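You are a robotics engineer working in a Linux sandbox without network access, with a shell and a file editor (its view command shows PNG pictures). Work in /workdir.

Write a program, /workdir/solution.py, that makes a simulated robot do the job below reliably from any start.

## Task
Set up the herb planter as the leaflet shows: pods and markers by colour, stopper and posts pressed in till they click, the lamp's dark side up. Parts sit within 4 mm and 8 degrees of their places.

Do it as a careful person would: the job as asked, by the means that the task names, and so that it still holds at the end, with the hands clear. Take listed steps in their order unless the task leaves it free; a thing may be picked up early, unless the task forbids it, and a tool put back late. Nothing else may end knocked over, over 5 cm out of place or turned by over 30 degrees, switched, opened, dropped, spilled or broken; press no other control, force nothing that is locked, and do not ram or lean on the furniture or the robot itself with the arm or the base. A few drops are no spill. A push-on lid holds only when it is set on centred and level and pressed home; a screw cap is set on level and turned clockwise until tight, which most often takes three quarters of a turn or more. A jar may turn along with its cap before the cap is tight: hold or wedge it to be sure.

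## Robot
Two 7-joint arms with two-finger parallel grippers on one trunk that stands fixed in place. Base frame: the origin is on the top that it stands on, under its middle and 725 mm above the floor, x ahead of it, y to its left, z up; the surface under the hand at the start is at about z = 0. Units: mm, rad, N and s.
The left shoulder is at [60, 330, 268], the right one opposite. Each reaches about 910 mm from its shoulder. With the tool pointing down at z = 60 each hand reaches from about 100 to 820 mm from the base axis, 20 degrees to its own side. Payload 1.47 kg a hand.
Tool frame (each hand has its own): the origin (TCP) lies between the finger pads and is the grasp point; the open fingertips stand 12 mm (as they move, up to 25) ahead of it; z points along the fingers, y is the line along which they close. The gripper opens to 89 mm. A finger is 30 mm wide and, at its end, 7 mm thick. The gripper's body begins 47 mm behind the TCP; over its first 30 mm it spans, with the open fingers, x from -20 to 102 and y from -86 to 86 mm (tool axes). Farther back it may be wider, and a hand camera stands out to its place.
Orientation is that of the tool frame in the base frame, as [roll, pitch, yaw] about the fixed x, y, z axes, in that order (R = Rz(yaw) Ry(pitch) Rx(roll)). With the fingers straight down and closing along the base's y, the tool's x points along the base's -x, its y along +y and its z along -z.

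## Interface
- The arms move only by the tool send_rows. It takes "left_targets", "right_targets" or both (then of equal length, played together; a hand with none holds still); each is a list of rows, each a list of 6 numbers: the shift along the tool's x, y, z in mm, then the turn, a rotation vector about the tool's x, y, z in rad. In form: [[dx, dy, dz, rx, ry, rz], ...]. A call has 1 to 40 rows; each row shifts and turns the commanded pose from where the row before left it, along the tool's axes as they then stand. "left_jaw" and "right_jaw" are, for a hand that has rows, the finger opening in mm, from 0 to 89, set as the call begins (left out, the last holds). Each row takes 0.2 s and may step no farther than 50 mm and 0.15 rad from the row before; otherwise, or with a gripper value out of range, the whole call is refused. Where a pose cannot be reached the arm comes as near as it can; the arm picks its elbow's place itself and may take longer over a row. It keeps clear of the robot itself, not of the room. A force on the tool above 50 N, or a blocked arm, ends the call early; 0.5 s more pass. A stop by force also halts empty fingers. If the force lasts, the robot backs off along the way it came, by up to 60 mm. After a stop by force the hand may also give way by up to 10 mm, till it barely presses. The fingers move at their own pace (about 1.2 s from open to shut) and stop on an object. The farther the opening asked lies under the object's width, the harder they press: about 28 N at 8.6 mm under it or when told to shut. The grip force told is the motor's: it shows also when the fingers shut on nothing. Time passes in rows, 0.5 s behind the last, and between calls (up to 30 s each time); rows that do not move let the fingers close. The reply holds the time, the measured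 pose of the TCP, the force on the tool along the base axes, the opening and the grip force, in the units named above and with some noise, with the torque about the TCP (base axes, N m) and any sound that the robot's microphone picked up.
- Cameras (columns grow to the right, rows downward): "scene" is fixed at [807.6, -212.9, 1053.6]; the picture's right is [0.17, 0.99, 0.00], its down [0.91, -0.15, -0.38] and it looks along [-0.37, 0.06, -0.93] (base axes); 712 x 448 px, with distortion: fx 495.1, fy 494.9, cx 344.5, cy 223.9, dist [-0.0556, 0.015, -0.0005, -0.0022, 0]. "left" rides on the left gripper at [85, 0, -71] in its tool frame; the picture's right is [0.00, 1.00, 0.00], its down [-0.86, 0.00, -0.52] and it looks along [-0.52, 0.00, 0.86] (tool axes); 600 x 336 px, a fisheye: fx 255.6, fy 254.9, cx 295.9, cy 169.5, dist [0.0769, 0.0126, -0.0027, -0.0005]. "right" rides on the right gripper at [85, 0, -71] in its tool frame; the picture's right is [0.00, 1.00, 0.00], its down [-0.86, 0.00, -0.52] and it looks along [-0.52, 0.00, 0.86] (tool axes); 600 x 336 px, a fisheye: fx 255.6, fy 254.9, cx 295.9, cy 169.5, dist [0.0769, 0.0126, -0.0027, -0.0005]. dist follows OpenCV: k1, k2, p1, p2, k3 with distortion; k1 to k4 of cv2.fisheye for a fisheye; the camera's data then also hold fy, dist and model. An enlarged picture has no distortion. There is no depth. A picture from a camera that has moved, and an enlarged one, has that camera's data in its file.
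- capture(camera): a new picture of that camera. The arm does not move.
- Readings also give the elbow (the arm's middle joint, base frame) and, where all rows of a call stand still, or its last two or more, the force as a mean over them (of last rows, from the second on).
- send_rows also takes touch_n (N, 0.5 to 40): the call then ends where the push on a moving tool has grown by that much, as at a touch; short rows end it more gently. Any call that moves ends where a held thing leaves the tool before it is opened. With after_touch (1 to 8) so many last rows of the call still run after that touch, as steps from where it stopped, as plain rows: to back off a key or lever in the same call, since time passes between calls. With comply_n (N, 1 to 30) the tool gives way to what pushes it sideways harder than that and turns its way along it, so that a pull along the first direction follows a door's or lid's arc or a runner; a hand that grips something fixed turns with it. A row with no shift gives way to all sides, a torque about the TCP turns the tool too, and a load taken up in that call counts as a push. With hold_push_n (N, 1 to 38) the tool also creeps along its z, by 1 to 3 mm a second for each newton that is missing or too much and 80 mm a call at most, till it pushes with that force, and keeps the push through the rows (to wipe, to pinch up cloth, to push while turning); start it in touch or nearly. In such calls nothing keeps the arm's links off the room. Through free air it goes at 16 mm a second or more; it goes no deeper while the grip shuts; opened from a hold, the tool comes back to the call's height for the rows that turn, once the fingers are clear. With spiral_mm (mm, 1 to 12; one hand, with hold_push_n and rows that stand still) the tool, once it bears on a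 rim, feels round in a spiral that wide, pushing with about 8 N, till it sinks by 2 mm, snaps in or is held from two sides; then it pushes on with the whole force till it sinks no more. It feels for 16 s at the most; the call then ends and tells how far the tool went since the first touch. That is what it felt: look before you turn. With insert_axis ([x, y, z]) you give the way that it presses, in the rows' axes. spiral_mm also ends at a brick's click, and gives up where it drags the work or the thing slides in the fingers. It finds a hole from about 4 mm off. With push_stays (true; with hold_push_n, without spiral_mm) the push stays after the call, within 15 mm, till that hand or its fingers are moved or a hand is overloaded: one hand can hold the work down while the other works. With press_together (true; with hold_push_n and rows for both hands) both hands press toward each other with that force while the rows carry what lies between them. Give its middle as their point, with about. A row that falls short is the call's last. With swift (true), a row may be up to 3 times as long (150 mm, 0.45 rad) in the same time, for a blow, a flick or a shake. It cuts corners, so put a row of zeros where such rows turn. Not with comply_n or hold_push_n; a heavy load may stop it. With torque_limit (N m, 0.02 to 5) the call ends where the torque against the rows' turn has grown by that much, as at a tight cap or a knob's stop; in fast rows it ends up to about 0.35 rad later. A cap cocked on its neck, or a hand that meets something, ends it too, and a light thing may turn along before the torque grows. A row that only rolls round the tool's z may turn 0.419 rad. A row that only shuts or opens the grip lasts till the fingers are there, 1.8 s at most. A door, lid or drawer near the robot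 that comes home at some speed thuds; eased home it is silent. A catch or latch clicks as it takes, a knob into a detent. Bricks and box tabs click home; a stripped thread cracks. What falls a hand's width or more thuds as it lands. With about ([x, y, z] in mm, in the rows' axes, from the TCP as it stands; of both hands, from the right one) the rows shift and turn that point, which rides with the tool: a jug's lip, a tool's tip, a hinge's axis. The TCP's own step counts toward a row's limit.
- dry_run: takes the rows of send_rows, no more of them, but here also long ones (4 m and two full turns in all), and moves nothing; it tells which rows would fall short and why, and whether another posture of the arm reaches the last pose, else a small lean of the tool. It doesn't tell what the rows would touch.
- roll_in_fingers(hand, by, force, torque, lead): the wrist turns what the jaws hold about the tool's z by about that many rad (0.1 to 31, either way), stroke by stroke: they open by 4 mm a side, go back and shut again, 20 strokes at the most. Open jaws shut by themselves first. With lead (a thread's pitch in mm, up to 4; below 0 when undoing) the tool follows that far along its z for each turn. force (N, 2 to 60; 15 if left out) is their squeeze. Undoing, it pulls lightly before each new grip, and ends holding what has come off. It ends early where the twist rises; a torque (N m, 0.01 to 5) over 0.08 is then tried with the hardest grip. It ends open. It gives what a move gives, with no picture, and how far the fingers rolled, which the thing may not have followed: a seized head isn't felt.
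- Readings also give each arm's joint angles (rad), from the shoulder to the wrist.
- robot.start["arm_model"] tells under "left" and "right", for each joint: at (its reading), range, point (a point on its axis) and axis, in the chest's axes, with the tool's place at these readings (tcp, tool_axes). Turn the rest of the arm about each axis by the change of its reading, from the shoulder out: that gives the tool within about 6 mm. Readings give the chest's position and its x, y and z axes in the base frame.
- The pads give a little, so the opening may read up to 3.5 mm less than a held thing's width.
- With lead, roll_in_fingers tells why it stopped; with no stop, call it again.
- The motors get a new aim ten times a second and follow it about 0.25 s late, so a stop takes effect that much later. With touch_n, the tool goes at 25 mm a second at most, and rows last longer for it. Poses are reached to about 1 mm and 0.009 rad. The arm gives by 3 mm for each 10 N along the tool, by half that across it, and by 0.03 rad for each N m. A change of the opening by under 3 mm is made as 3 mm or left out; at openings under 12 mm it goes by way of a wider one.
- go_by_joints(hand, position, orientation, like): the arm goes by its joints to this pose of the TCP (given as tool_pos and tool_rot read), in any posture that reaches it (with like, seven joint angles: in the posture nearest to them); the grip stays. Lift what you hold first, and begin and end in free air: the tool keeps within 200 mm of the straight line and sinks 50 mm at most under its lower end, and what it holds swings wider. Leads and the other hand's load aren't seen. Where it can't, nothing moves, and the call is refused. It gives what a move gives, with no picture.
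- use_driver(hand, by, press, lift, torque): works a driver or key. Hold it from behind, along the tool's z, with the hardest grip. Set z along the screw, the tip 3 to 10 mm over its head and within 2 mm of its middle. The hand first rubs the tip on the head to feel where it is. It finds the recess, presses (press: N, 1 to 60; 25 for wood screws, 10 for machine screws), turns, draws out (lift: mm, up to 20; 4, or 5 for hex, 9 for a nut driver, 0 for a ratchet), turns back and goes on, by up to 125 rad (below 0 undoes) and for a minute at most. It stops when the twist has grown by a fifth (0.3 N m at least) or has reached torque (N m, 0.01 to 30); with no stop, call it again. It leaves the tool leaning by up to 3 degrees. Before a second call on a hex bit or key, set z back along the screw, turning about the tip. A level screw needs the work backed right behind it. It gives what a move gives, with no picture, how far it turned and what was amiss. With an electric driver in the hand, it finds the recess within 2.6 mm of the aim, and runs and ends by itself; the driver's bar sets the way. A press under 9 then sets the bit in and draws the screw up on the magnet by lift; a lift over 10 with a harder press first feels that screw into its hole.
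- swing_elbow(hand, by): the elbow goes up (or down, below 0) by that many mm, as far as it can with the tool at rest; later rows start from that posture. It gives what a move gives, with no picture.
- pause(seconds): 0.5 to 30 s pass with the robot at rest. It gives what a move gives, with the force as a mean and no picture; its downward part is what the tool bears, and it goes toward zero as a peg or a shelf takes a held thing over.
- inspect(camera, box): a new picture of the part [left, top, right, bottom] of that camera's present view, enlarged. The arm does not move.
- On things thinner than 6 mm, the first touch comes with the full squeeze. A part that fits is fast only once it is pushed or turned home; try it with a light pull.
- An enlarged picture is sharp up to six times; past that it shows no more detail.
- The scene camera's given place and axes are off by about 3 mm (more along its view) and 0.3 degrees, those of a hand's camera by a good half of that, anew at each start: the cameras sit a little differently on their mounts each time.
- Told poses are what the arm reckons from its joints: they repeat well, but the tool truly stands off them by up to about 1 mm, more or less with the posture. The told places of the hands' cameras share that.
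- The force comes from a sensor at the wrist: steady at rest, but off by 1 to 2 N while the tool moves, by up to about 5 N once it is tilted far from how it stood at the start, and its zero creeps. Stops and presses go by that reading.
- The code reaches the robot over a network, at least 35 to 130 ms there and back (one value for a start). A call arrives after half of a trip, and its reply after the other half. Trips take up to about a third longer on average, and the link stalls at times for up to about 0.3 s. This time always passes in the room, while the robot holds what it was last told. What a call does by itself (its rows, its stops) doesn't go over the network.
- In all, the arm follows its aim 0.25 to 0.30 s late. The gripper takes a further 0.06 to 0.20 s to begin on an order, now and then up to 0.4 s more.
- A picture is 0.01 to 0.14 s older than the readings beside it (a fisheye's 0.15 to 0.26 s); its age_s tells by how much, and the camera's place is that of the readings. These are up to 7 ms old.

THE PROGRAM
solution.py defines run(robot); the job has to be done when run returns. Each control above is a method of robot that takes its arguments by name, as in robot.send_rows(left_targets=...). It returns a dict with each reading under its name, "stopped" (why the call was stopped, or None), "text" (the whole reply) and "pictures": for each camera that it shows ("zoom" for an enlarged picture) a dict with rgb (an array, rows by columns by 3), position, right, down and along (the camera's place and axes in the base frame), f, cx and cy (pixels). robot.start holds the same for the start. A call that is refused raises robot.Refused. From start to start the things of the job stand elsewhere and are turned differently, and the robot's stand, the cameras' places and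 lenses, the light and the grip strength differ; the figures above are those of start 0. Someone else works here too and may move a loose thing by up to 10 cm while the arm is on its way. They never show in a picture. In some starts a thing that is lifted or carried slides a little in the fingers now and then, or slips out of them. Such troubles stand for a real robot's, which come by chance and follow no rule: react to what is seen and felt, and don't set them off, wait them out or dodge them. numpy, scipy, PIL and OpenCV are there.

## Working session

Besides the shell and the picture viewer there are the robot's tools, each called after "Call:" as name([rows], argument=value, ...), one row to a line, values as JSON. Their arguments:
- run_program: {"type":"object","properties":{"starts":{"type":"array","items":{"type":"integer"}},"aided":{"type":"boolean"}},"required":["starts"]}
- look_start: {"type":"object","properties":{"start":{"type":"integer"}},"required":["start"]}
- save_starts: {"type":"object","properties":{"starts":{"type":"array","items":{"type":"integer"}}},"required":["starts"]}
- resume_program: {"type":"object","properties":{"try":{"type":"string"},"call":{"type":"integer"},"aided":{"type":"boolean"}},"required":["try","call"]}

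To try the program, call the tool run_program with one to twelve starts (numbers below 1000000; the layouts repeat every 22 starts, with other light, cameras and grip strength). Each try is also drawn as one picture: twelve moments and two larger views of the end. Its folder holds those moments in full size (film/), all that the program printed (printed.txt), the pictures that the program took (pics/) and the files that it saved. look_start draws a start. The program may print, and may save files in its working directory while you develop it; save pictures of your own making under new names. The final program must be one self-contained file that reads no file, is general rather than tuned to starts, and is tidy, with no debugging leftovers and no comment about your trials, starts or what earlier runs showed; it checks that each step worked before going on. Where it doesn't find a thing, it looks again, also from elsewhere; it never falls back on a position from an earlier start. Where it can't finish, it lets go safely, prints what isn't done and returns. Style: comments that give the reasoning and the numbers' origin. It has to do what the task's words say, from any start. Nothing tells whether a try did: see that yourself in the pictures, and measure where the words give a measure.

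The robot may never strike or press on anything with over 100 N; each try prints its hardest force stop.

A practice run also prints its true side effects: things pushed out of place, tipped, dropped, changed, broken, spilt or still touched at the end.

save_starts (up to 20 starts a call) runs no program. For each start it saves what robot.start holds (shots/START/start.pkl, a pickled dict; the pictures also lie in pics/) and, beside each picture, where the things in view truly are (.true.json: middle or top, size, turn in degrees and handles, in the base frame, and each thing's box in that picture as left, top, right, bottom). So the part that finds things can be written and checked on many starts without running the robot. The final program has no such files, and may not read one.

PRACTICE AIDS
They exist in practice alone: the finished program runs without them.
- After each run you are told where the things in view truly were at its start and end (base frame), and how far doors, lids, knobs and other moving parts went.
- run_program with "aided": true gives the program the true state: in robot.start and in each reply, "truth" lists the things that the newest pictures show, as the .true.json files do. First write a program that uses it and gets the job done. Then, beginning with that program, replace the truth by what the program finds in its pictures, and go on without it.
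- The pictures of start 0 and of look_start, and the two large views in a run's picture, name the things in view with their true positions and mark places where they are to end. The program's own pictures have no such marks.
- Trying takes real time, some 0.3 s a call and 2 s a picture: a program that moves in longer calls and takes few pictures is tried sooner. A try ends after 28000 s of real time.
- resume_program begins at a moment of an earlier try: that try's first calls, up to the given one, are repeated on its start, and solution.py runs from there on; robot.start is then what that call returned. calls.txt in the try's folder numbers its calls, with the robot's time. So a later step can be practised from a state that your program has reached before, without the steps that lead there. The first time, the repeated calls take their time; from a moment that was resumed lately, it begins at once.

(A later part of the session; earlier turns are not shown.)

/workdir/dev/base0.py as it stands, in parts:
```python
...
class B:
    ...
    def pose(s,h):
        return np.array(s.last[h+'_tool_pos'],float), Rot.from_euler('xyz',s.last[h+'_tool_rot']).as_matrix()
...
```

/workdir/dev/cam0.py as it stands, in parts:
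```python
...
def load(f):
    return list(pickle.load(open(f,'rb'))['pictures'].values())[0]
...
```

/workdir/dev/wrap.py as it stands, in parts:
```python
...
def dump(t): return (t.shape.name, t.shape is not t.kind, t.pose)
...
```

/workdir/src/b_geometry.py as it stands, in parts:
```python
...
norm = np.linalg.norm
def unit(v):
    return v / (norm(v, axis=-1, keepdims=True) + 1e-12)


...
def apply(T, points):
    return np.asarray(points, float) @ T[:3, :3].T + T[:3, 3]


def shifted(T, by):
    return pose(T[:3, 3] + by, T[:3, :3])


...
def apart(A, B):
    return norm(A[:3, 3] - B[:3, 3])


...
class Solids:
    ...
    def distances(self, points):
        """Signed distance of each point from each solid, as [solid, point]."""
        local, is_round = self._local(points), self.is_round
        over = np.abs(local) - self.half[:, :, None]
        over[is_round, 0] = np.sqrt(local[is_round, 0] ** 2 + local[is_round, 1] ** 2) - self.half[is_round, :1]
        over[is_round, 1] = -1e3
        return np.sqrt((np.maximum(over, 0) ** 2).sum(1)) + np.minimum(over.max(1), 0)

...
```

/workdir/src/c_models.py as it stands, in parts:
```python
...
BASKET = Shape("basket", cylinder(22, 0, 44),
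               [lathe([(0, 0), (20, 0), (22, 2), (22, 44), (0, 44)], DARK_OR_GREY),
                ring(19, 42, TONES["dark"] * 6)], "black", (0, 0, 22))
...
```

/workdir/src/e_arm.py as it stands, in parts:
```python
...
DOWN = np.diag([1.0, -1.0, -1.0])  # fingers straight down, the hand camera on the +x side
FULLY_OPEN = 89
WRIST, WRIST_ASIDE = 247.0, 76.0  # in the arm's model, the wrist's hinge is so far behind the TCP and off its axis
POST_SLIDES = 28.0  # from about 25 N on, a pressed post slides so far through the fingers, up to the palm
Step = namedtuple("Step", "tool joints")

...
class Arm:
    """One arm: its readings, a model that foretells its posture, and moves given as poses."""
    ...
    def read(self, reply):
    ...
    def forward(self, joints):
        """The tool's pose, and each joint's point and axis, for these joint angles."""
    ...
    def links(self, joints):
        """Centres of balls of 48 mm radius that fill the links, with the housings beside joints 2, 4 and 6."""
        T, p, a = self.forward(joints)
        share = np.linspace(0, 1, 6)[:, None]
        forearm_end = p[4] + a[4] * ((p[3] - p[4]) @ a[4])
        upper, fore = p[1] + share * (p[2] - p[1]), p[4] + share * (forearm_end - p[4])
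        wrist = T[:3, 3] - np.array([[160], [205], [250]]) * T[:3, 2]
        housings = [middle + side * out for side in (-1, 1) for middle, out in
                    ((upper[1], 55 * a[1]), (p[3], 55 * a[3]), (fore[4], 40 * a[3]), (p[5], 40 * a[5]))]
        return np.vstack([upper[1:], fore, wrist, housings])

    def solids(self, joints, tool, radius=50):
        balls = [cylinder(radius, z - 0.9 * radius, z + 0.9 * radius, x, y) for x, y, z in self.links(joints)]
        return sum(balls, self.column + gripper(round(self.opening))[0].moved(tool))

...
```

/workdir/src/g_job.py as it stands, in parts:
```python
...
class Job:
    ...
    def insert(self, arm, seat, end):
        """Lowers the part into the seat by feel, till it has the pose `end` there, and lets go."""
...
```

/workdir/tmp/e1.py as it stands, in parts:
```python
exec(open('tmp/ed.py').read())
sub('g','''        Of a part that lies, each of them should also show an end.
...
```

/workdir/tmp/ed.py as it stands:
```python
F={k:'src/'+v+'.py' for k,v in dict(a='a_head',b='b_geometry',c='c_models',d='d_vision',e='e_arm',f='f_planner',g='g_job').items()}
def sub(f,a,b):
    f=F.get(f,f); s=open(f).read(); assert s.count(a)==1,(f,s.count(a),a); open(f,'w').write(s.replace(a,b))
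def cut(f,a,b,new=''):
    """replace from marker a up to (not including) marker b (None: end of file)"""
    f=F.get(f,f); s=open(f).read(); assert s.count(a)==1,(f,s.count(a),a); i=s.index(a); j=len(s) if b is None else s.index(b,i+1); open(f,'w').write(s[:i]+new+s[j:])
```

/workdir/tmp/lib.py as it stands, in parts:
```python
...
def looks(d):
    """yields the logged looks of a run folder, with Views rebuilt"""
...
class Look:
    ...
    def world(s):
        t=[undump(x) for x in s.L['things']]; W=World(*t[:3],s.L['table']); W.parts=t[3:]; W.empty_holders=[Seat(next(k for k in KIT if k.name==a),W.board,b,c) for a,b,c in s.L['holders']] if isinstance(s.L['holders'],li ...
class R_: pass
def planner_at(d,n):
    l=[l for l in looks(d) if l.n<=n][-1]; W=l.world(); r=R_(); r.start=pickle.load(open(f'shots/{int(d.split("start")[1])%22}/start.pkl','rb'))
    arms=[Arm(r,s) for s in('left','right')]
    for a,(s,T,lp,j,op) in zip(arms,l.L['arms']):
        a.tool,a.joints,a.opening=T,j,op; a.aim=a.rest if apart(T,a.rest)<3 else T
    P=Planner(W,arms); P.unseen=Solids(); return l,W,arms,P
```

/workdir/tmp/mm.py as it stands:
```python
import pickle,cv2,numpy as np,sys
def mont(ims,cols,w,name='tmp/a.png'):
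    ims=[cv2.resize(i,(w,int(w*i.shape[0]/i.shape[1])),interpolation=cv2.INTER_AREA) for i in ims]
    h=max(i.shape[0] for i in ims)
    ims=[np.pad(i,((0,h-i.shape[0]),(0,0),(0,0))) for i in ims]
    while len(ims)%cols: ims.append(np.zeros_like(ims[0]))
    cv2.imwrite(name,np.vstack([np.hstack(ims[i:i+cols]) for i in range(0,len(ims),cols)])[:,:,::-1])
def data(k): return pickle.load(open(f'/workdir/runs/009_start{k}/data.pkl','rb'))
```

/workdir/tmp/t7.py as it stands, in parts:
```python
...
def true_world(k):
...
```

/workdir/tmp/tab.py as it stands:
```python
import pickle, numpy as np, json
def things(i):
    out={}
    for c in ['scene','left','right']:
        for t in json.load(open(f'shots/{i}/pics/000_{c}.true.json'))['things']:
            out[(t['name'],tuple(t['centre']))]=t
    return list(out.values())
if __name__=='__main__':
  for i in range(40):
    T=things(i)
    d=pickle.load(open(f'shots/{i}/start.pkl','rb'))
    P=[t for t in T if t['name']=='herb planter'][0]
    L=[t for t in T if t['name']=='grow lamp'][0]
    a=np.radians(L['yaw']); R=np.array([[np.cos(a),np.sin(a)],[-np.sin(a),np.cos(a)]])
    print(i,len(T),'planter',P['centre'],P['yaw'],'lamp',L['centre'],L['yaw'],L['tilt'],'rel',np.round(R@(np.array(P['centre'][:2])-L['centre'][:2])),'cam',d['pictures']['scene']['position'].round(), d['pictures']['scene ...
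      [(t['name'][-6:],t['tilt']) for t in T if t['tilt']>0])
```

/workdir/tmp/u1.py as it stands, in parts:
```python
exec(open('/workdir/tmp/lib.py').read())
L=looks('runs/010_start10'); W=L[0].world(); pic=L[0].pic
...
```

View /workdir/runs/032_start10/film.png

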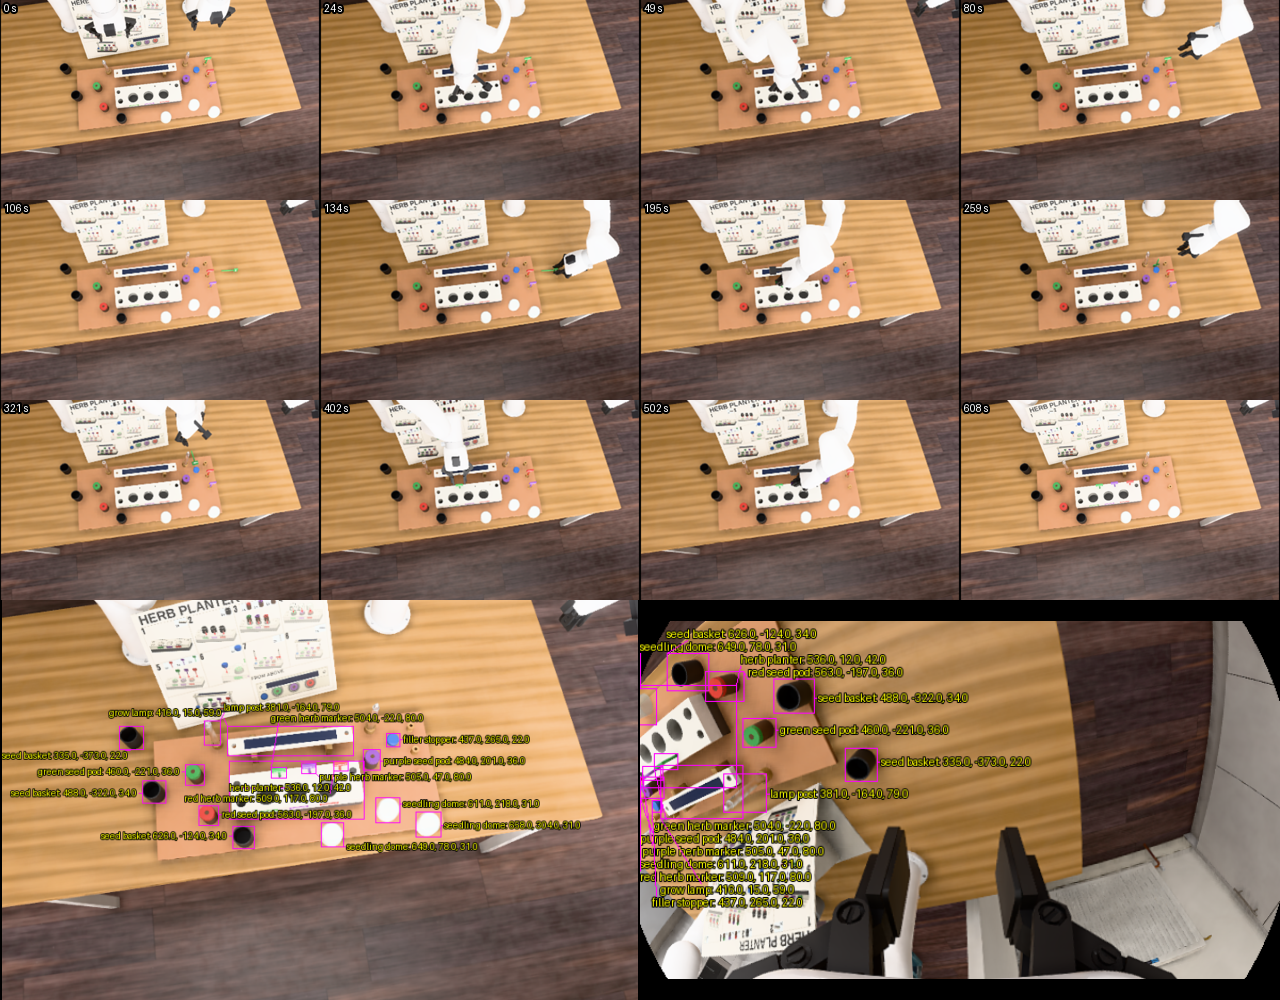

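```bash
cd /workdir && grep -l "leant" runs/*/log.txt runs/*/calls.log runs/*/calls.txt 2>/dev/null; grep -h "leant" runs/0[12]*/log.txt | cut -c1-120 | head -20; sed -n 272,290p runs/032_start10/calls.log | cut -c1-260; head -5 runs/030_start220/calls.txt | cut -c1-200; grep -n "LEAFLET" src/c_models.py; sed -n 135,146p src/c_models.py
```

```text
runs/011_start7/log.txt
runs/024_start130/log.txt
runs/025_start153/log.txt
runs/029_start200/log.txt
runs/032_start10/log.txt
runs/011_start7/calls.log
runs/024_start130/calls.log
runs/025_start153/calls.log
runs/029_start200/calls.log
runs/032_start10/calls.log
438 699s >> the right forearm leant on something, up to 37 N|stopped in row 12 (right hand): the arm was blocked; the co
487 791s >> the right upper arm leant on something, up to 20 N|stopped in row 12 (right hand): the arm was blocked; the 
300 388s >> the right forearm leant on something, up to 85 N|hardest press of base, trunk or arm so far: 81 N|stopped (r
301 389s >> the right forearm leant on something, up to 6 N|hardest press of base, trunk or arm so far: 81 N
9 12s >> the right upper arm leant on something, up to 4 N
171 244s >> the right upper arm leant on something, up to 7 N
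272 365.0 go_by_joints {'hand': 'right', 'position': [557.05, -404.04, 122.42], 'orientation': [2.84, 0.04, 1.56], 'like': [-0.15, 0.1, 0.0, 2.36, 0.0, 0.38, -1.72]} 
273 366.2 pause {'seconds': 0.6} 
274 366.2 inspect {'camera': 'right', 'box': [236, 47, 350, 209]} 
275 368.2 send_rows {'right_targets': 1, 'right_jaw': 50.0} 
276 370.3 go_by_joints {'hand': 'right', 'position': [594.02, -499.41, 118.21], 'orientation': [3.14, -0.79, 1.57], 'like': [-0.58, 0.74, 0.02, 1.39, 0.63, 1.51, -2.35]} the right upper arm leant on something, up to 6 N
277 371.1 send_rows {'right_targets': 1, 'right_jaw': 50.0} the right upper arm leant on something, up to 12 N
278 372.4 pause {'seconds': 0.6} the right upper arm leant on something, up to 7 N
279 372.4 inspect {'camera': 'right', 'box': [230, 54, 362, 221]} 
280 373.9 send_rows {'right_targets': 2} the right upper arm leant on something, up to 9 N
281 376.3 send_rows {'touch_n': 7, 'right_targets': 2} 
282 377.1 send_rows {'right_targets': 1} 
283 378.0 send_rows {'right_targets': 1} 
284 378.8 send_rows {'right_targets': 1} 
285 380.1 pause {'seconds': 0.6} 
286 380.1 inspect {'camera': 'right', 'box': [236, 91, 360, 289]} 
287 381.8 send_rows {'right_targets': 1, 'right_jaw': 20.0} 
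288 383.1 send_rows {'right_targets': 3} 
289 389.6 send_rows {'right_targets': 25} 
290 390.8 pause {'seconds': 0.6} 
1 1.4 s send_rows
2 2.2 s send_rows
3 4.0 s go_by_joints
4 5.8 s go_by_joints
5 6.9 s go_by_joints
136:LEAFLET_SLOPE = np.pi / 3
137:LEAFLET_FOOT = box((-210, 210), (0, 190), (0, 6)).moved(pose(R=turn(-LEAFLET_SLOPE * X)))
138:LEAFLET = Shape("leaflet", SHEET + LEAFLET_FOOT, [outline(SHEET, TONES["pale"] / 2, 12)], grain=8.0)
SHEET = box((-210, 210), (5.5, 304.5), (-2, 0))
LEAFLET_SLOPE = np.pi / 3
LEAFLET_FOOT = box((-210, 210), (0, 190), (0, 6)).moved(pose(R=turn(-LEAFLET_SLOPE * X)))
LEAFLET = Shape("leaflet", SHEET + LEAFLET_FOOT, [outline(SHEET, TONES["pale"] / 2, 12)], grain=8.0)
PATCH = Shape("patch of the table", cylinder(110, 0, 30), [np.zeros((0, 7, 3))], grain=12.0)  # fills a hand's view

BASKET = Shape("basket", cylinder(22, 0, 44),
               [lathe([(0, 0), (20, 0), (22, 2), (22, 44), (0, 44)], DARK_OR_GREY),
                ring(19, 42, TONES["dark"] * 6)], "black", (0, 0, 22))
PODS = {colour: pod(colour) for colour in HERBS}
DOME_PROFILE = [(0, 0), (25.7, 0), (25.7, 33), (22.5, 37), (0, 37)]
DOME = Shape("dome", cylinder(26, 0, 37),
```

```bash
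cd /workdir && cat runs/02[5-9]*/log.txt runs/03*/log.txt | grep ">>" | sed 's/^[0-9]* [0-9]*s >> //' | tr '|' '\n' | sed 's/[-0-9.]\+/#/g' | cut -c1-130 | sort | uniq -c | sort -rn | head -30
```

```text
    132 heard: snap
     32 the left tool went since the first touch: [#, #, #]
     17 the right tool went since the first touch: [#, #, #]
     12 stopped in row # (right hand): it sank and bears again, or is held from two sides; the commanded pose is now the measured one
      9 stopped in row # (left hand): it sank and bears again, or is held from two sides; the commanded pose is now the measured one
      6 the right upper arm leant on something, up to # N
      6 stopped in row # (left hand): the held thing left the tool; the commanded pose is now the measured one
      3 heard: thud, thud, thud
      3 heard: thud
      1 stopped in row # (right hand): the held thing left the tool; the commanded pose is now the measured one
      1 stopped in row # (right hand): the force on the tool passed its limit at # N (the readings are from after the stop); the commanded
      1 stopped (right hand): the held thing left the tool; the commanded pose is now the measured one
```

```bash
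cd /workdir && grep -B3 -A2 leant runs/025_start153/calls.log runs/029_start200/calls.log | cut -c1-290; cat > tmp/v1.py <<'E'
exec(open('tmp/lib.py').read())
import ast
def near(a,j,W):
    T,p,ax=a.forward(np.array(j)); up=unit(p[2]-p[1]); side=ax[1]; fw=np.cross(side,up)
    g=np.stack(np.meshgrid(np.arange(-210,211,3.),np.arange(5.5,305,2.99),[0.]),-1).reshape(-1,3); P=apply(W.leaflet.pose,g)
    L=a.links(np.array(j)); D=norm(P[:,None]-L,axis=2); i,k=np.unravel_index(D.argmin(),D.shape)
    return f'ball {k} clear {D.min()-48:.0f} leaflet pt {g[i].round()} world {P[i].round()} in arm(up,side,fw) {np.array([up,side,fw])@(P[i]-p[1])}'
for d in ('runs/025_start153','runs/029_start200','runs/032_start10'):
    ns=[int(l.split()[0]) for l in open(d+'/calls.log') if 'leant' in l]
    L=looks(d); l,W,arms,P=planner_at(d,max(ns[0],L[0].n)); a=arms[1]
    print(d,ns,'leaflet',W.leaflet.pose[:3,3].round(),'corners',apply(W.leaflet.pose,[[-210,304,0],[210,304,0]]).round().tolist())
    for line in open(d+'/calls.log'):
        n=int(line.split()[0])
        if 'go_by_joints' in line and "'right'" in line and ns[0]-4<=n<=ns[-1]+3:
            k=ast.literal_eval(line[line.index('{'):line.index('}')+1]); print('  ',n,k['like'],near(a,k['like'],W))
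    for l in L:
        if ns[0]-8<=l.n<=ns[-1]+8: print('   look',l.n,l.L['arms'][1][3].round(2),near(a,l.L['arms'][1][3],W))
T,p,ax=a.forward(np.zeros(7)); print(p,ax)
E
python3 tmp/v1.py
```

```text
runs/025_start153/calls.log-6 7.7 send_rows {'right_targets': 1} 
runs/025_start153/calls.log-7 8.5 send_rows {'right_targets': 1} 
runs/025_start153/calls.log-8 10.4 go_by_joints {'hand': 'right', 'position': [434.35, -316.13, 384.02], 'orientation': [3.14, 0.01, 1.61], 'like': [0.29, -0.34, -0.19, 1.93, -0.07, 1.54, -1.5]} 
runs/025_start153/calls.log:9 12.3 go_by_joints {'hand': 'right', 'position': [403.96, -513.69, 381.62], 'orientation': [3.14, 0.0, 0.08], 'like': [-0.44, -0.28, -0.04, 1.89, -0.01, 1.53, -0.56]} the right upper arm leant on something, up to 4 N
runs/025_start153/calls.log-10 13.5 go_by_joints {'hand': 'right', 'position': [380.0, -560.0, 380.0], 'orientation': [3.14, -0.0, -0.3], 'like': [-0.62, -0.27, 0.0, 1.88, -0.0, 1.53, -0.32]} 
runs/025_start153/calls.log-11 13.5 inspect {'camera': 'scene', 'box': [0, 0, 711, 447]} 
--
runs/029_start200/calls.log-168 240.6 send_rows {'touch_n': 3, 'right_targets': 8} stopped in row 4 (right hand): the force on the tool changed by as much as was asked; the commanded pose now lies on the row's line, as far along as the tool got
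runs/029_start200/calls.log-169 241.7 pause {'seconds': 0.6} 
runs/029_start200/calls.log-170 242.9 send_rows {'right_targets': 1, 'right_jaw': 53.0} 
runs/029_start200/calls.log:171 244.2 send_rows {'right_targets': 4} the right upper arm leant on something, up to 7 N
runs/029_start200/calls.log-172 246.2 send_rows {'right_targets': 3, 'right_jaw': 62.0} 
runs/029_start200/calls.log-173 248.7 go_by_joints {'hand': 'right', 'position': [492.61, -377.09, 94.29], 'orientation': [-2.61, -0.06, 0.35], 'like': [-0.26, 0.29, -0.06, 2.1, 0.52, 1.11, -1.0]} 
runs/025_start153 [9] leaflet [ 383. -239.   -0.] corners [[432.0, -494.0, 263.0], [125.0, -207.0, 263.0]]
   8 [0.29, -0.34, -0.19, 1.93, -0.07, 1.54, -1.5] ball 18 clear 91 leaflet pt [210. 304.   0.] world [ 125. -207.  264.] in arm(up,side,fw) [-36.81  99.53  90.64]
   9 [-0.44, -0.28, -0.04, 1.89, -0.01, 1.53, -0.56] ball 18 clear 58 leaflet pt [207. 304.   0.] world [ 127. -209.  264.] in arm(up,side,fw) [ -6.88 138.41   7.7 ]
   10 [-0.62, -0.27, 0.0, 1.88, -0.0, 1.53, -0.32] ball 18 clear 54 leaflet pt [195. 304.   0.] world [ 136. -217.  264.] in arm(up,side,fw) [ -3.32 136.25  -4.8 ]
runs/029_start200 [171] leaflet [294. -49.   0.] corners [[158.0, -270.0, 263.0], [126.0, 149.0, 263.0]]
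   173 [-0.26, 0.29, -0.06, 2.1, 0.52, 1.11, -1.0] ball 18 clear 44 leaflet pt [-210.  304.    0.] world [ 158. -270.  264.] in arm(up,side,fw) [18.6  83.06 77.41]
   174 [-0.05, 0.21, 0.0, 2.06, 0.0, 0.87, 0.05] ball 18 clear 56 leaflet pt [-210.  304.    0.] world [ 158. -270.  264.] in arm(up,side,fw) [15.6  64.66 93.87]
   look 163 [-0.48  0.57 -0.06  2.14  1.47  1.36 -2.71] ball 18 clear 26 leaflet pt [-210.  304.    0.] world [ 158. -270.  264.] in arm(up,side,fw) [28.67 98.28 52.49]
   look 176 [-0.03  0.22 -0.02  2.05  0.01  0.87  0.04] ball 18 clear 56 leaflet pt [-210.  304.    0.] world [ 158. -270.  264.] in arm(up,side,fw) [16.4  63.03 94.84]
runs/032_start10 [276, 277, 278, 280] leaflet [293. -54.   0.] corners [[161.0, -277.0, 263.0], [123.0, 141.0, 263.0]]
   272 [-0.15, 0.1, 0.0, 2.36, 0.0, 0.38, -1.72] ball 18 clear 58 leaflet pt [-201.  304.    0.] world [ 160. -268.  264.] in arm(up,side,fw) [ 4.74 75.94 89.35]
   276 [-0.58, 0.74, 0.02, 1.39, 0.63, 1.51, -2.35] ball 18 clear 19 leaflet pt [-210.  304.    0.] world [ 161. -277.  264.] in arm(up,side,fw) [34.11 99.23 43.58]
   look 269 [-0.22  0.1   0.07  2.36 -0.01  0.38 -1.71] ball 18 clear 56 leaflet pt [-204.  304.    0.] world [ 160. -271.  264.] in arm(up,side,fw) [ 4.57 78.8  85.06]
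   look 279 [-0.6   0.8   0.05  1.4   0.62  1.44 -2.37] ball 18 clear 17 leaflet pt [-210.  304.    0.] world [ 161. -277.  264.] in arm(up,side,fw) [ 35.22 100.26  40.21]
   look 286 [-0.54  0.81  0.08  1.56  0.66  1.27 -2.4 ] ball 18 clear 16 leaflet pt [-210.  304.    0.] world [ 161. -277.  264.] in arm(up,side,fw) [39.88 96.83 44.09]
[[  60.1  -329.9   267.9 ]
 [  60.1  -329.9   267.9 ]
 [  60.06 -329.91  560.95]
 [ 112.62 -329.89  560.91]
 [  35.   -329.92  903.36]
 [  35.   -329.92  903.36]
 [ -41.02 -329.9  1000.44]] [[ 0.  0.  1.]
 [ 0.  1.  0.]
 [-0.  0.  1.]
 [-0.  1. -0.]
 [-0. -0.  1.]
 [-0.  1. -0.]
 [-0. -0.  1.]]
```

```bash
cd /workdir && cat > tmp/v2.py <<'E'
exec(open('tmp/lib.py').read())
import os
R={}
g=np.c_[np.arange(-210,211,2.),np.full(211,304.5),np.zeros(211)]
for d in sorted(glob.glob('runs/02[3-9]_*')+glob.glob('runs/03[2-4]_*')):
    if not os.path.exists(d+'/looks.pkl'): continue
    f=open(d+'/looks.pkl','rb')
    try: L=pickle.load(f)
    except Exception: continue
    T=L['things'][2][2]; P=apply(T,g); k=int(d.split('start')[1]); o=[]
    for sh in ([60,330],[60,-330]):
        v=P[:,:2]-sh; i=norm(v,axis=1).argmin(); o+=[norm(v[i]),np.arctan2(v[i,1],v[i,0])]
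    R.setdefault(k%22,[]).append((k,*o))
for k,v in sorted(R.items()):
    v=np.array(v); print(k,len(v),'left %.0f..%.0f h%.2f'%(v[:,1].min(),v[:,1].max(),v[:,2].mean()),'right %.0f..%.0f h%.2f'%(v[:,3].min(),v[:,3].max(),v[:,4].mean()), [(int(a),round(b)) for a,b in v[:,[0,3]]] if k==21 else '')
r=R_(); r.start=pickle.load(open('shots/0/start.pkl','rb')); a=Arm(r,'left'); print(a.forward(np.zeros(7))[2])
E
python3 tmp/v2.py; python3 - <<'E'
import cv2,numpy as np,glob
fs=sorted(glob.glob('runs/034_start10/film/*.png')); print(fs)
ims=[cv2.imread(f) for f in fs]; print([i.shape for i in ims])
o=np.vstack([np.hstack([cv2.resize(ims[i][:200,50:700],None,fx=1.3,fy=1.3) for i in r]) for r in ((0,1),(2,3),(4,5))]); cv2.imwrite('tmp/o.png',o)
E
```

```text
0 5 left 675..676 h-1.43 right 94..95 h-0.10 
1 2 left 729..729 h-1.41 right 131..132 h-0.47 
2 2 left 193..193 h-1.23 right 115..116 h0.54 
3 5 left 179..181 h-1.03 right 129..131 h0.72 
4 2 left 199..201 h-1.09 right 116..117 h0.57 
5 2 left 225..225 h-1.14 right 125..126 h0.29 
6 2 left 666..666 h-1.41 right 103..104 h0.02 
7 5 left 216..217 h-1.05 right 121..123 h0.44 
8 2 left 191..192 h-1.22 right 116..120 h0.55 
9 3 left 687..688 h-1.40 right 121..122 h-0.14 
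10 6 left 199..200 h-1.26 right 113..114 h0.48 
11 3 left 177..178 h-1.32 right 124..125 h0.62 
12 3 left 692..692 h-1.37 right 139..140 h-0.13 
13 2 left 613..614 h-1.02 right 348..348 h0.40 
14 3 left 211..212 h-1.17 right 112..113 h0.42 
15 3 left 670..672 h-1.39 right 123..123 h0.01 
16 3 left 213..216 h-0.99 right 123..126 h0.50 
17 4 left 178..180 h-1.15 right 125..125 h0.67 
18 4 left 639..641 h-0.98 right 379..384 h0.35 
19 3 left 208..208 h-1.18 right 111..112 h0.45 
20 3 left 180..182 h-0.94 right 133..134 h0.79 
21 2 left 541..541 h-1.45 right 135..136 h0.82 [(153, 135), (197, 136)]
[[ 0.  0. -1.]
 [-0.  1.  0.]
 [ 0. -0. -1.]
 [ 0.  1. -0.]
 [ 0. -0. -1.]
 [ 0.  1. -0.]
 [ 0. -0. -1.]]
['runs/034_start10/film/00_0s.png', 'runs/034_start10/film/01_23s.png', 'runs/034_start10/film/02_42s.png', 'runs/034_start10/film/03_74s.png', 'runs/034_start10/film/04_97s.png', 'runs/034_start10/film/05_115s.png', 'runs/034_start10/film/06_142s.png', 'runs/034_start10/film/07_171s.png', 'runs/034_start10/film/08_213s.png', 'runs/034_start10/film/09_268s.png', 'runs/034_start10/film/10_314s.png', 'runs/034_start10/film/11_375s.png']
[(400, 640, 3), (400, 640, 3), (400, 640, 3), (400, 640, 3), (400, 640, 3), (400, 640, 3), (400, 640, 3), (400, 640, 3), (400, 640, 3), (400, 640, 3), (400, 640, 3), (400, 640, 3)]
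```

View /workdir/tmp/o.png

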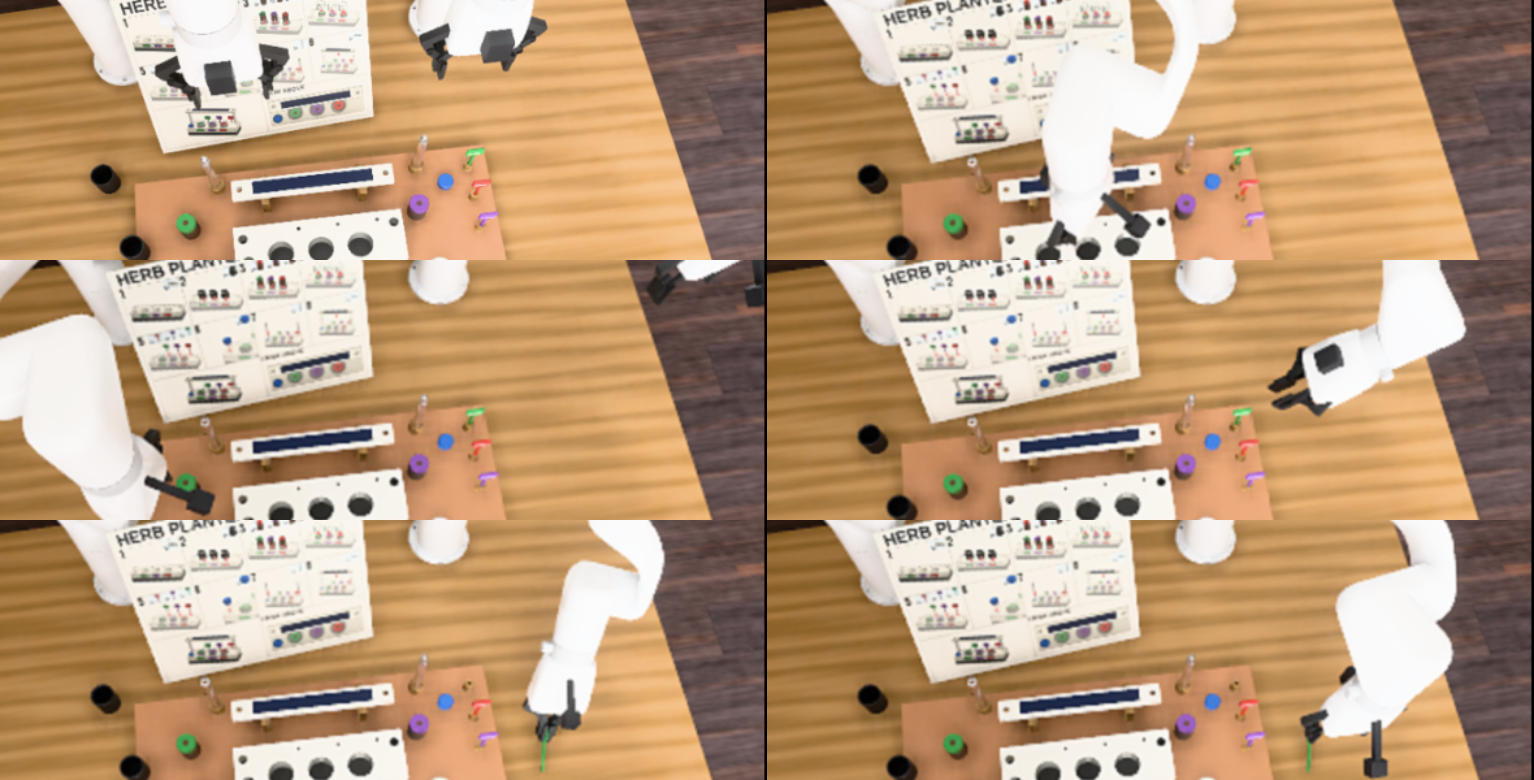

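```bash
cd /workdir && cat > tmp/v3.py <<'E'
exec(open('tmp/lib.py').read())
import os
r=R_(); r.start=pickle.load(open('shots/0/start.pkl','rb')); a=Arm(r,'right')
g=np.vstack([np.c_[np.arange(-210,211,4.),np.full(106,304.5),np.zeros(106)]]+[np.c_[np.full(20,x),304.5-4*np.arange(20),np.zeros(20)] for x in(-210,210)])
A=[];rest={}
for d in sorted(glob.glob('runs/02[4-9]_*')+glob.glob('runs/03[2-4]_*')):
    if not os.path.exists(d+'/looks.pkl'): continue
    f=open(d+'/looks.pkl','rb'); seen=set(); k=int(d.split('start')[1])
    while True:
        try: L=pickle.load(f)
        except Exception: break
        j=L['arms'][1][3]
        if tuple(j.round(2)) in seen: continue
        seen.add(tuple(j.round(2)))
        T,p,ax=a.forward(j); up=unit(p[2]-p[1]); M=np.array([up,ax[1],np.cross(ax[1],up)])
        Q=(apply(L['things'][2][2],g)-p[1])@M.T; Q=Q[(Q[:,1]>0)&(norm(Q,axis=1)<200)]; A.append(Q)
        if apart(L['arms'][1][1],a.rest)<3: rest.setdefault(k%22,[]).append(j[0])
A=np.vstack(A); print(len(A))
for s in range(40,150,6):
    B=A[(A[:,1]>=s)&(A[:,1]<s+6)]
    print(s,'min r %.0f'%norm(B[:,[0,2]],axis=1).min(),[ (u,round(np.abs(B[(B[:,0]>u)&(B[:,0]<u+20),2]).min(initial=999))) for u in (0,20,40,60,80)])
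print({k:np.round([min(v),max(v)],2).tolist() for k,v in sorted(rest.items())})
for k in (21,20,3): print(k,pickle.load(open(f'shots/{k}/start.pkl','rb'))['right_joint angles'])
E
python3 tmp/v3.py; head -12 runs/025_start153/calls.log | cut -c1-230; head -12 runs/02*_start197/calls.log | cut -c1-230
```

```text
80260
40 min r 82 [(0, 100), (20, 82), (40, 67), (60, 89), (80, 83)]
46 min r 81 [(0, 88), (20, 88), (40, 75), (60, 90), (80, 80)]
52 min r 83 [(0, 94), (20, 84), (40, 90), (60, 91), (80, 78)]
58 min r 83 [(0, 92), (20, 88), (40, 90), (60, 91), (80, 76)]
64 min r 83 [(0, 89), (20, 87), (40, 90), (60, 93), (80, 74)]
70 min r 81 [(0, 84), (20, 85), (40, 55), (60, 81), (80, 71)]
76 min r 76 [(0, 79), (20, 83), (40, 54), (60, 74), (80, 68)]
82 min r 70 [(0, 76), (20, 65), (40, 53), (60, 66), (80, 67)]
88 min r 59 [(0, 61), (20, 54), (40, 51), (60, 64), (80, 66)]
94 min r 51 [(0, 59), (20, 44), (40, 49), (60, 62), (80, 90)]
100 min r 38 [(0, 36), (20, 38), (40, 48), (60, 59), (80, 91)]
106 min r 32 [(0, 31), (20, 35), (40, 46), (60, 63), (80, 92)]
112 min r 26 [(0, 26), (20, 31), (40, 44), (60, 82), (80, 93)]
118 min r 18 [(0, 18), (20, 28), (40, 43), (60, 105), (80, 94)]
124 min r 10 [(0, 12), (20, 26), (40, 42), (60, 113), (80, 95)]
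130 min r 5 [(0, 10), (20, 26), (40, 42), (60, 113), (80, 96)]
136 min r 4 [(0, 10), (20, 33), (40, 41), (60, 115), (80, 96)]
142 min r 4 [(0, 13), (20, 32), (40, 40), (60, 115), (80, 97)]
148 min r 4 [(0, 10), (20, 31), (40, 88), (60, 999), (80, 999)]
{0: [-0.64, -0.57], 1: [-0.59, -0.55], 2: [-0.61, -0.59], 3: [-0.61, -0.59], 4: [-0.6, -0.59], 5: [-0.64, -0.56], 6: [-0.64, -0.58], 7: [-0.6, -0.55], 8: [-0.6, -0.59], 9: [-0.64, -0.59], 10: [-0.6, -0.59], 11: [-0.6, -0.6], 12: [-0.6, -0.59], 13: [-0.6, -0.59], 14: [-0.64, -0.58], 15: [-0.6, -0.6], 16: [-0.63, -0.6], 17: [-0.7, -0.56], 18: [-0.63, -0.59], 19: [-0.62, -0.55], 20: [-0.65, -0.55], 21: [-0.6, -0.59]}
21 [1.011, -0.29, -0.726, 1.99, -0.195, 1.375, -2.796]
20 [1.094, -0.433, -0.431, 2.192, -0.182, 1.351, -2.403]
3 [1.082, -0.574, -0.436, 2.213, -0.232, 1.461, -2.407]
1 1.0 send_rows {'left_targets': 2} 
2 1.9 send_rows {'left_targets': 1} 
3 3.8 go_by_joints {'hand': 'left', 'position': [446.56, 307.43, 381.16], 'orientation': [-3.14, 0.0, -1.61], 'like': [0.22, -0.3, -0.13, 1.9, -0.04, 1.53, -1.51]} 
4 5.8 go_by_joints {'hand': 'left', 'position': [407.07, 513.62, 380.65], 'orientation': [-3.14, -0.0, -0.08], 'like': [-0.45, -0.28, -0.03, 1.89, -0.01, 1.53, -0.56]} 
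5 6.9 go_by_joints {'hand': 'left', 'position': [380.0, 560.0, 380.0], 'orientation': [3.14, -0.0, 0.3], 'like': [-0.62, -0.27, 0.0, 1.88, 0.0, 1.53, -0.32]} 
6 7.7 send_rows {'right_targets': 1} 
7 8.5 send_rows {'right_targets': 1} 
8 10.4 go_by_joints {'hand': 'right', 'position': [434.35, -316.13, 384.02], 'orientation': [3.14, 0.01, 1.61], 'like': [0.29, -0.34, -0.19, 1.93, -0.07, 1.54, -1.5]} 
9 12.3 go_by_joints {'hand': 'right', 'position': [403.96, -513.69, 381.62], 'orientation': [3.14, 0.0, 0.08], 'like': [-0.44, -0.28, -0.04, 1.89, -0.01, 1.53, -0.56]} the right upper arm leant on something, up to 4 N
10 13.5 go_by_joints {'hand': 'right', 'position': [380.0, -560.0, 380.0], 'orientation': [3.14, -0.0, -0.3], 'like': [-0.62, -0.27, 0.0, 1.88, -0.0, 1.53, -0.32]} 
11 13.5 inspect {'camera': 'scene', 'box': [0, 0, 711, 447]} 
12 17.6 send_rows {'left_targets': 1, 'left_jaw': 80.0} 
1 0.9 send_rows {'left_targets': 1} 
2 1.8 send_rows {'left_targets': 1} 
3 3.7 go_by_joints {'hand': 'left', 'position': [413.16, 328.94, 390.65], 'orientation': [-3.12, 0.02, -1.6], 'like': [0.36, -0.43, -0.25, 1.98, -0.13, 1.57, -1.48]} 
4 5.6 go_by_joints {'hand': 'left', 'position': [398.85, 513.16, 383.89], 'orientation': [-3.13, 0.0, -0.08], 'like': [-0.43, -0.3, -0.05, 1.9, -0.03, 1.54, -0.55]} 
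5 6.7 go_by_joints {'hand': 'left', 'position': [380.0, 560.0, 380.0], 'orientation': [3.14, -0.0, 0.3], 'like': [-0.62, -0.27, 0.0, 1.88, -0.0, 1.53, -0.32]} 
6 7.6 send_rows {'right_targets': 1} 
7 8.6 send_rows {'right_targets': 1} 
8 10.5 go_by_joints {'hand': 'right', 'position': [426.74, -321.4, 386.23], 'orientation': [3.13, 0.01, 1.61], 'like': [0.32, -0.38, -0.22, 1.95, -0.1, 1.55, -1.49]} 
9 12.4 go_by_joints {'hand': 'right', 'position': [402.0, -513.73, 382.37], 'orientation': [3.13, 0.0, 0.08], 'like': [-0.43, -0.29, -0.04, 1.9, -0.02, 1.53, -0.56]} 
10 13.6 go_by_joints {'hand': 'right', 'position': [380.0, -560.0, 380.0], 'orientation': [3.14, -0.0, -0.3], 'like': [-0.62, -0.27, 0.0, 1.88, 0.0, 1.53, -0.32]} 
11 13.6 inspect {'camera': 'scene', 'box': [0, 0, 711, 447]} 
12 18.6 send_rows {'left_targets': 1, 'left_jaw': 80.0} 
```

```bash
cd /workdir && cat tmp/t7.py && python3 - <<'E'
exec(open('tmp/ed.py').read())
sub('e','''        housings = [middle + side * out for side in (-1, 1) for middle, out in
                    ((upper[1], 55 * a[1]), (p[3], 55 * a[3]), (fore[4], 40 * a[3]), (p[5], 40 * a[5]))]
''','''        housings = [middle + out * axis for middle, axis, outs in
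                    ((upper[1], a[1], (-55, 80)), (p[3], a[3], (-55, 55)),
                     (fore[4], a[3], (-40, 40)), (p[5], a[5], (-40, 40))) for out in outs]
''')
sub('e','''+x side
FULLY_OPEN = 89
''','''+x side

FULLY_OPEN = 89
''')
E
(time python3 tmp/t7.py 0 1 2 3 4 5 6 7 8 9 10 > tmp/t7c.txt) 2>&1 | grep real & (time python3 tmp/t7.py 11 12 13 14 15 16 17 18 19 20 21 > tmp/t7d.txt) 2>&1 | grep real; wait; cat tmp/t7c.txt tmp/t7d.txt | cut -c1-260
```

```text
from lib import *
from tab import things
class R_: pass
def true_world(k):
    truth=things(k); d=pickle.load(open(f'shots/{k}/start.pkl','rb')); r=R_(); r.start=d
    arms=[Arm(r,s) for s in('left','right')]
    Lt=true_pose([t for t in truth if t['name']=='grow lamp'][0]); Pt=true_pose([t for t in truth if t['name']=='herb planter'][0])
    B=Thing(BOARD,Lt@pose([0,-85,-52]))
    try: F=pickle.load(open(f'tmp/fix{k}.pkl','rb'))
    except FileNotFoundError:
        ov=View(undist(d['pictures']['scene']),np.eye(4),sum((a.solids(a.joints,a.tool) for a in arms),Solids()))
        L=find_around(LEAFLET,apply(B.pose,[0,220,0]),250,[B.pose[:3,:3]@turn(a*Z)@turn(LEAFLET_SLOPE*X) for a in np.arange(-.6,.61,.05)],ov,Solids())
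        F=dict(leaflet=L.pose,table=apply(B.pose,[[-600,-180,0],[420,-180,0],[420,500,0],[-600,500,0]])); pickle.dump(F,open(f'tmp/fix{k}.pkl','wb'))
    W=World(Thing(PLANTER,Pt),B,Thing(LEAFLET,F['leaflet']),F['table'])
    for t in truth:
        if t['name']=='herb planter' or 'post' in t['name']: continue
        sh=shape_of(t['name']).with_holder; T=true_pose(t); c=np.array(t['centre'])
        if t['tilt']>0:
            u=apply(inverse(B.pose),c); o=np.abs(u[:2])-[340,150]; i=o.argmax(); out=B.pose[:3,i]*np.sign(u[i])
            R=turn(np.radians(t['tilt'])*np.cross(Z,out)); T=pose(c-R@sh.middle,R)
        W.parts.append(Thing(sh,T))
    W.parts+=[Thing(POST.with_holder,Lt@pose([u,30,-40])) for u in(-180,200)]
    for a in arms: a.aim=a.tool=a.rest; a.joints=a.posture(a.rest)
    return W,arms
if __name__=='__main__':
  for k in (map(int,sys.argv[1:]) if sys.argv[1:] else range(22)):
    W,arms=true_world(k%22)
    if k>=22:
        V=true_world((k//22+k)%22)[0]; M=W.board.pose@inverse(V.board.pose); W.parts=V.parts; W.planter=V.planter
        for q in [W.planter,*W.parts]: q.pose=M@q.pose
    P=Planner(W,arms); P.unseen=Solids(); t0=time.time(); out=[]
    def go(a,T,op):
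        for o in arms:
            if o is not a and o.aim is not o.rest and T is not a.rest: go(o,o.rest,60)
        p=P.route(a,T,op)
        if p is None: out.append('NOROUTE'+('rest' if T is a.rest else 'load' if a.load else '')); print('   ',a.side,a.aim[:3,3],T[:3,3]); why(P,a,T,op)
        elif a.load and not a.keeps_posture(p[0][-1].joints,p[1]+p[2]): out.append('j')
        a.aim=a.tool=T; j=a.posture(T); a.joints=a.joints if j is None else j; a.opening=op
    for seat in leaflet_steps(W.planter,HERBS):
        c=[p for p in W.parts if p.kind is seat.kind and not p.seat]
        if not c: out.append('-'); continue
        p=min(c,key=lambda p:p.tilt+norm(p.middle-seat.pose[:3,3])/1000)
        for it in range(3):
            m=P.next_move(c,seat)
            if not m.arm: out.append(f'FAIL {p.kind.name} {p.middle.round()} {apply(inverse(W.board.pose),p.middle).round()} t{p.tilt:.1f}'); break
            p,st,G,op=m.detail; w=G.width; a=m.arm; sh=P.way_out(p); go(a,backed(m.tool,STAND_OFF),op)
            g=G.tool
            if p.shape is not p.kind: W.empty_holders.append(Seat(p.kind,W.board,inverse(W.board.pose)@p.pose,20.))
            p.shape=p.kind; a.load=p; a.load_pose=inverse(g); a.aim=shifted(m.tool,sh+35*Z); a.opening=w; a.joints=a.follow(a.joints,a.aim)
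            pl=P.place(a,Grip(g,w),st,P.obstacles(a))
            go(a,shifted(pl.tool,(st.depth-pl.detail[2,3]+OVER_SEAT)*Z),w); a.load=None; a.aim=backed(pl.tool,STAND_OFF); a.joints=a.follow(a.joints,a.aim); p.pose=st.pose
            l=[int(round(np.degrees(angle(T[:3,2],-Z)))) for T in(m.tool,pl.tool)]
            out.append(a.side[0].upper()+(f'[{p.kind.name[-6:]} {m.cost:.1f} {l[0]}/{l[1]}'+(' stage' if st is not seat else '')+(' shift' if sh.any() else '')+']' if m.cost>2.2 or max(l)>30 or sh.any() else ''))
            if st is seat: break
        p.pose=seat.pose; p.seat=seat; p.shape=p.kind
    print(k,' '.join(out),round(time.time()-t0,1),flush=True)
real	1m9.360s
real	1m19.530s
0 R R R R[basket 2.8 45/45] R R R R R R R R R R R L R 5.7
1 R R R R R R R R R R R R R R R R 6.6
2 R R R R[basket 3.5 47/45] R R R R L L L L L L R R R 7.7
3 R R R R R R R R L L L L L L L L 5.6
4 R R R R R R R R L L L L L R R R 4.6
5 R R R R R R R L L L L L R R R R 4.5
6 R R R R R R R R R R R R R R R R 5.0
7 R R R R R R R L L L L L L R R R 5.3
8 R R R R R R R L L L L L R R R R 4.4
9 R R R j R R[basket 2.8 45/45] R R R R R R R R R R R R R 13.4
10 R R R R L R L L L L L L L L L L 6.3
11 R R R R L L L L L L L L L L L L 5.4
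12 R R R R R R R R R R R R R R R R 5.2
13 L[basket 2.3 30/30] j L[basket 3.8 45/45] j L[basket 3.2 45/45] L L L L L L L L R R L L L L 8.9
14 R R R R R R R R L L L L R R R R 5.4
15 R R R R R R R R R R R R R R R R 5.0
16 R R R R R R R R L L L L L R R R 4.7
17 R R R R[basket 2.7 45/45] R L R L L L[dome 1.3 15/15 shift] L L L L L L L 10.7
18 L[basket 2.2 30/30] j L[basket 3.0 45/45] R L[basket 3.2 30/60] L L L L L j R L L R R L L L L 12.6
19 R R j R[basket 3.5 33/60] R R R R R L L L L R R R R 5.6
20 R R R R R R R L L L L L L L R R 4.1
21 R R FAIL basket [ 754. -281.   22.] [-370.  -37.   22.] t0.0 R R R R R L R R R R R R R 11.7
```

```bash
cd /workdir && grep "^21\|^9 \|^0 \|^19 \|^2 " tmp/t7a.txt tmp/t7b.txt | cut -c1-200; grep -h "plan " runs/025_start153/log.txt | head -5;  grep -h "plan " runs/029_start197/log.txt | head -5; cat > tmp/v4.py <<'E'
import sys; sys.path.insert(0,'tmp')
from t7 import *
W,arms=true_world(21); print(W.leaflet.pose[:3,3], apply(W.leaflet.pose,[[-210,304,0],[210,304,0]]).round().tolist())
for d in ('runs/025_start153','runs/029_start197'):
    for l in looks(d):
        if l.tag in('measure','last','load') and l.fits[0].kind is BASKET:
            W=l.world(); a=arms[1]; j=l.L['arms'][1][3]; D=W.leaflet.solids.distances(a.links(j)).min(0)-48
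            print(d,l.n,l.tag,j.round(2),D.argmin(),D.min().round(),D[14:16].round())
E
python3 tmp/v4.py; sed -i 's/(-55, 80)/(-55, 55.0)/' src/e_arm.py; python3 tmp/t7.py 21; sed -i 's/(-55, 55.0)/(-55, 80)/' src/e_arm.py; grep -n "55, 80" src/e_arm.py
```

```text
61 101s plan right 0.49 [ 423.52 -209.42 59.44] [ 0. 0. -1.] 62 direct
84 129s plan right 0.88 [ 722.26 -175.2 59.44] [ 0. 0. -1.] 62 direct
105 157s plan right 1.04 [ 749.12 -280.3 46.98] [ 0.26 0.01 -0.97] 62 direct
129 186s plan right 0.56 [ 606.08 -236.3 66.25] [ 0. 0. -1.] 54 direct
155 215s plan right 0.54 [297.3 70.37 66.25] [ 0. -0. -1.] 54 direct
[ 369.31 -242.12    0.  ] [[429.0, -494.0, 263.0], [111.0, -220.0, 263.0]]
runs/025_start153 66 measure [ 0.33 -0.15 -0.01  2.49 -0.    0.8  -0.18] 15 79.0 [130.  79.]
runs/025_start153 70 last [ 0.33  0.04 -0.01  2.55  0.    0.55 -0.18] 15 69.0 [121.  69.]
runs/025_start153 75 load [ 0.43  0.37  0.08  1.8  -0.04  0.97  0.  ] 15 58.0 [99. 58.]
runs/025_start153 87 measure [ 0.24  0.85 -0.02  1.06  0.01  1.23  0.01] 15 21.0 [85. 21.]
runs/025_start153 91 last [ 0.24  0.92 -0.02  1.14  0.01  1.07  0.01] 15 17.0 [82. 17.]
runs/025_start153 96 load [ 0.47  0.32  0.18  1.88 -0.07  0.94 -0.11] 15 64.0 [100.  64.]
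runs/025_start153 108 measure [ 0.16  0.61 -0.1   1.59  0.08  0.68 -0.02] 15 30.0 [102.  30.]
runs/025_start153 115 last [ 0.14  0.8  -0.09  1.5   0.09  0.58 -0.03] 15 20.0 [94. 20.]
runs/025_start153 120 load [ 0.45  0.16  0.29  2.19  0.07  0.55 -0.38] 15 72.0 [110.  72.]
21 R R R R R R R R L R R R R R R R 5.9
142:                    ((upper[1], a[1], (-55, 80)), (p[3], a[3], (-55, 55)),grep: runs/029_start197/log.txt: No such file or directory
Traceback (most recent call last):
  File "/workdir/tmp/v4.py", line 5, in <module>
    for l in looks(d):
             ~~~~~^^^
  File "/workdir/tmp/lib.py", line 84, in looks
    calls=[l.split() for l in open(d+'/calls.log')]
                              ~~~~^^^^^^^^^^^^^^^^
FileNotFoundError: [Errno 2] No such file or directory: 'runs/029_start197/calls.log'
```

```bash
cd /workdir && sed -i 's/(-55, 80)/(-55, 70)/' src/e_arm.py && cat > tmp/v5.py <<'E'
exec(open('tmp/lib.py').read())
import os
push=float(sys.argv[1]); done=set()
for d in sorted(glob.glob('runs/02[5-9]_*'))[::-1]:
    k=int(d.split('start')[1])%22
    if k in done or not os.path.exists(d+'/looks.pkl'): continue
    L=pickle.load(open(d+'/looks.pkl','rb')); T=L['things'][2][2]; done.add(k)
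    P=apply(T,np.c_[np.arange(-210,211,2.),np.full(211,304.5),np.zeros(211)]); v=([60,-330,0]-P)*[1,1,0]; v=v[norm(v,axis=1).argmin()]
    pickle.dump(dict(leaflet=shifted(T,push*unit(v)),table=L['table']),open(f'tmp/fix{k}.pkl','wb'))
print(len(done))
E
python3 tmp/v5.py 7; (python3 tmp/t7.py 0 1 2 3 4 5 6 7 8 9 10 > tmp/t7c.txt) & (python3 tmp/t7.py 11 12 13 14 15 16 17 18 19 20 21 > tmp/t7d.txt); wait; cat tmp/t7c.txt tmp/t7d.txt | cut -c1-200; python3 tmp/v5.py 0
```

```text
22
0 R R R j R[basket 2.9 30/60] R R R R R R R R R R R L R 6.2
1 R R R R R R R R R R R R R R R R 7.1
2 R R R R[basket 3.5 47/45] R R R R L L L L L L R R R 7.7
3 R R R R R R R R L L L L L L L L 5.0
4 R R R R R R R R L L L L L R R R 4.8
5 R R R R R R R L L L L L R R R R 4.6
6 R R R R R R R R R R R R R R R R 5.1
7 R R R R R R R L L L L L L R R R 5.6
8 R R R R R R R L L L L L R R R R 4.4
9 R R R R[basket 3.3 47/45] R R R R R R R R R R R R R 8.7
10 R R R R L R L L L L L L L L L L 6.3
11 R R R R L L L L L L L L L L L L 5.5
12 R R R R R R R R R R R R R R R R 5.4
13 L[basket 2.3 30/30] j L[basket 3.8 45/45] j L[basket 3.2 45/45] L L L L L L L L R R L L L L 9.3
14 R R R R R R R R L L L L R R R R 5.6
15 R R R R R R R R R R R R R R R R 5.3
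16 R R R R R R R R L L L L L R R R 4.8
17 R R R R[basket 3.2 45/45] R L R L L L[dome 1.3 15/15 shift] L L L L L L L 12.1
18 L[basket 2.2 30/30] j L[basket 3.0 45/45] R L[basket 3.2 30/60] L L L L L L L L R R L L L L 11.3
19 R R R[basket 2.8 30/60] R R R R R L L L L R R R R 5.4
20 R R R R R R R L L L L L L L R R 3.9
21 R R R R R R R R L R R R R R R R 5.1
22
```

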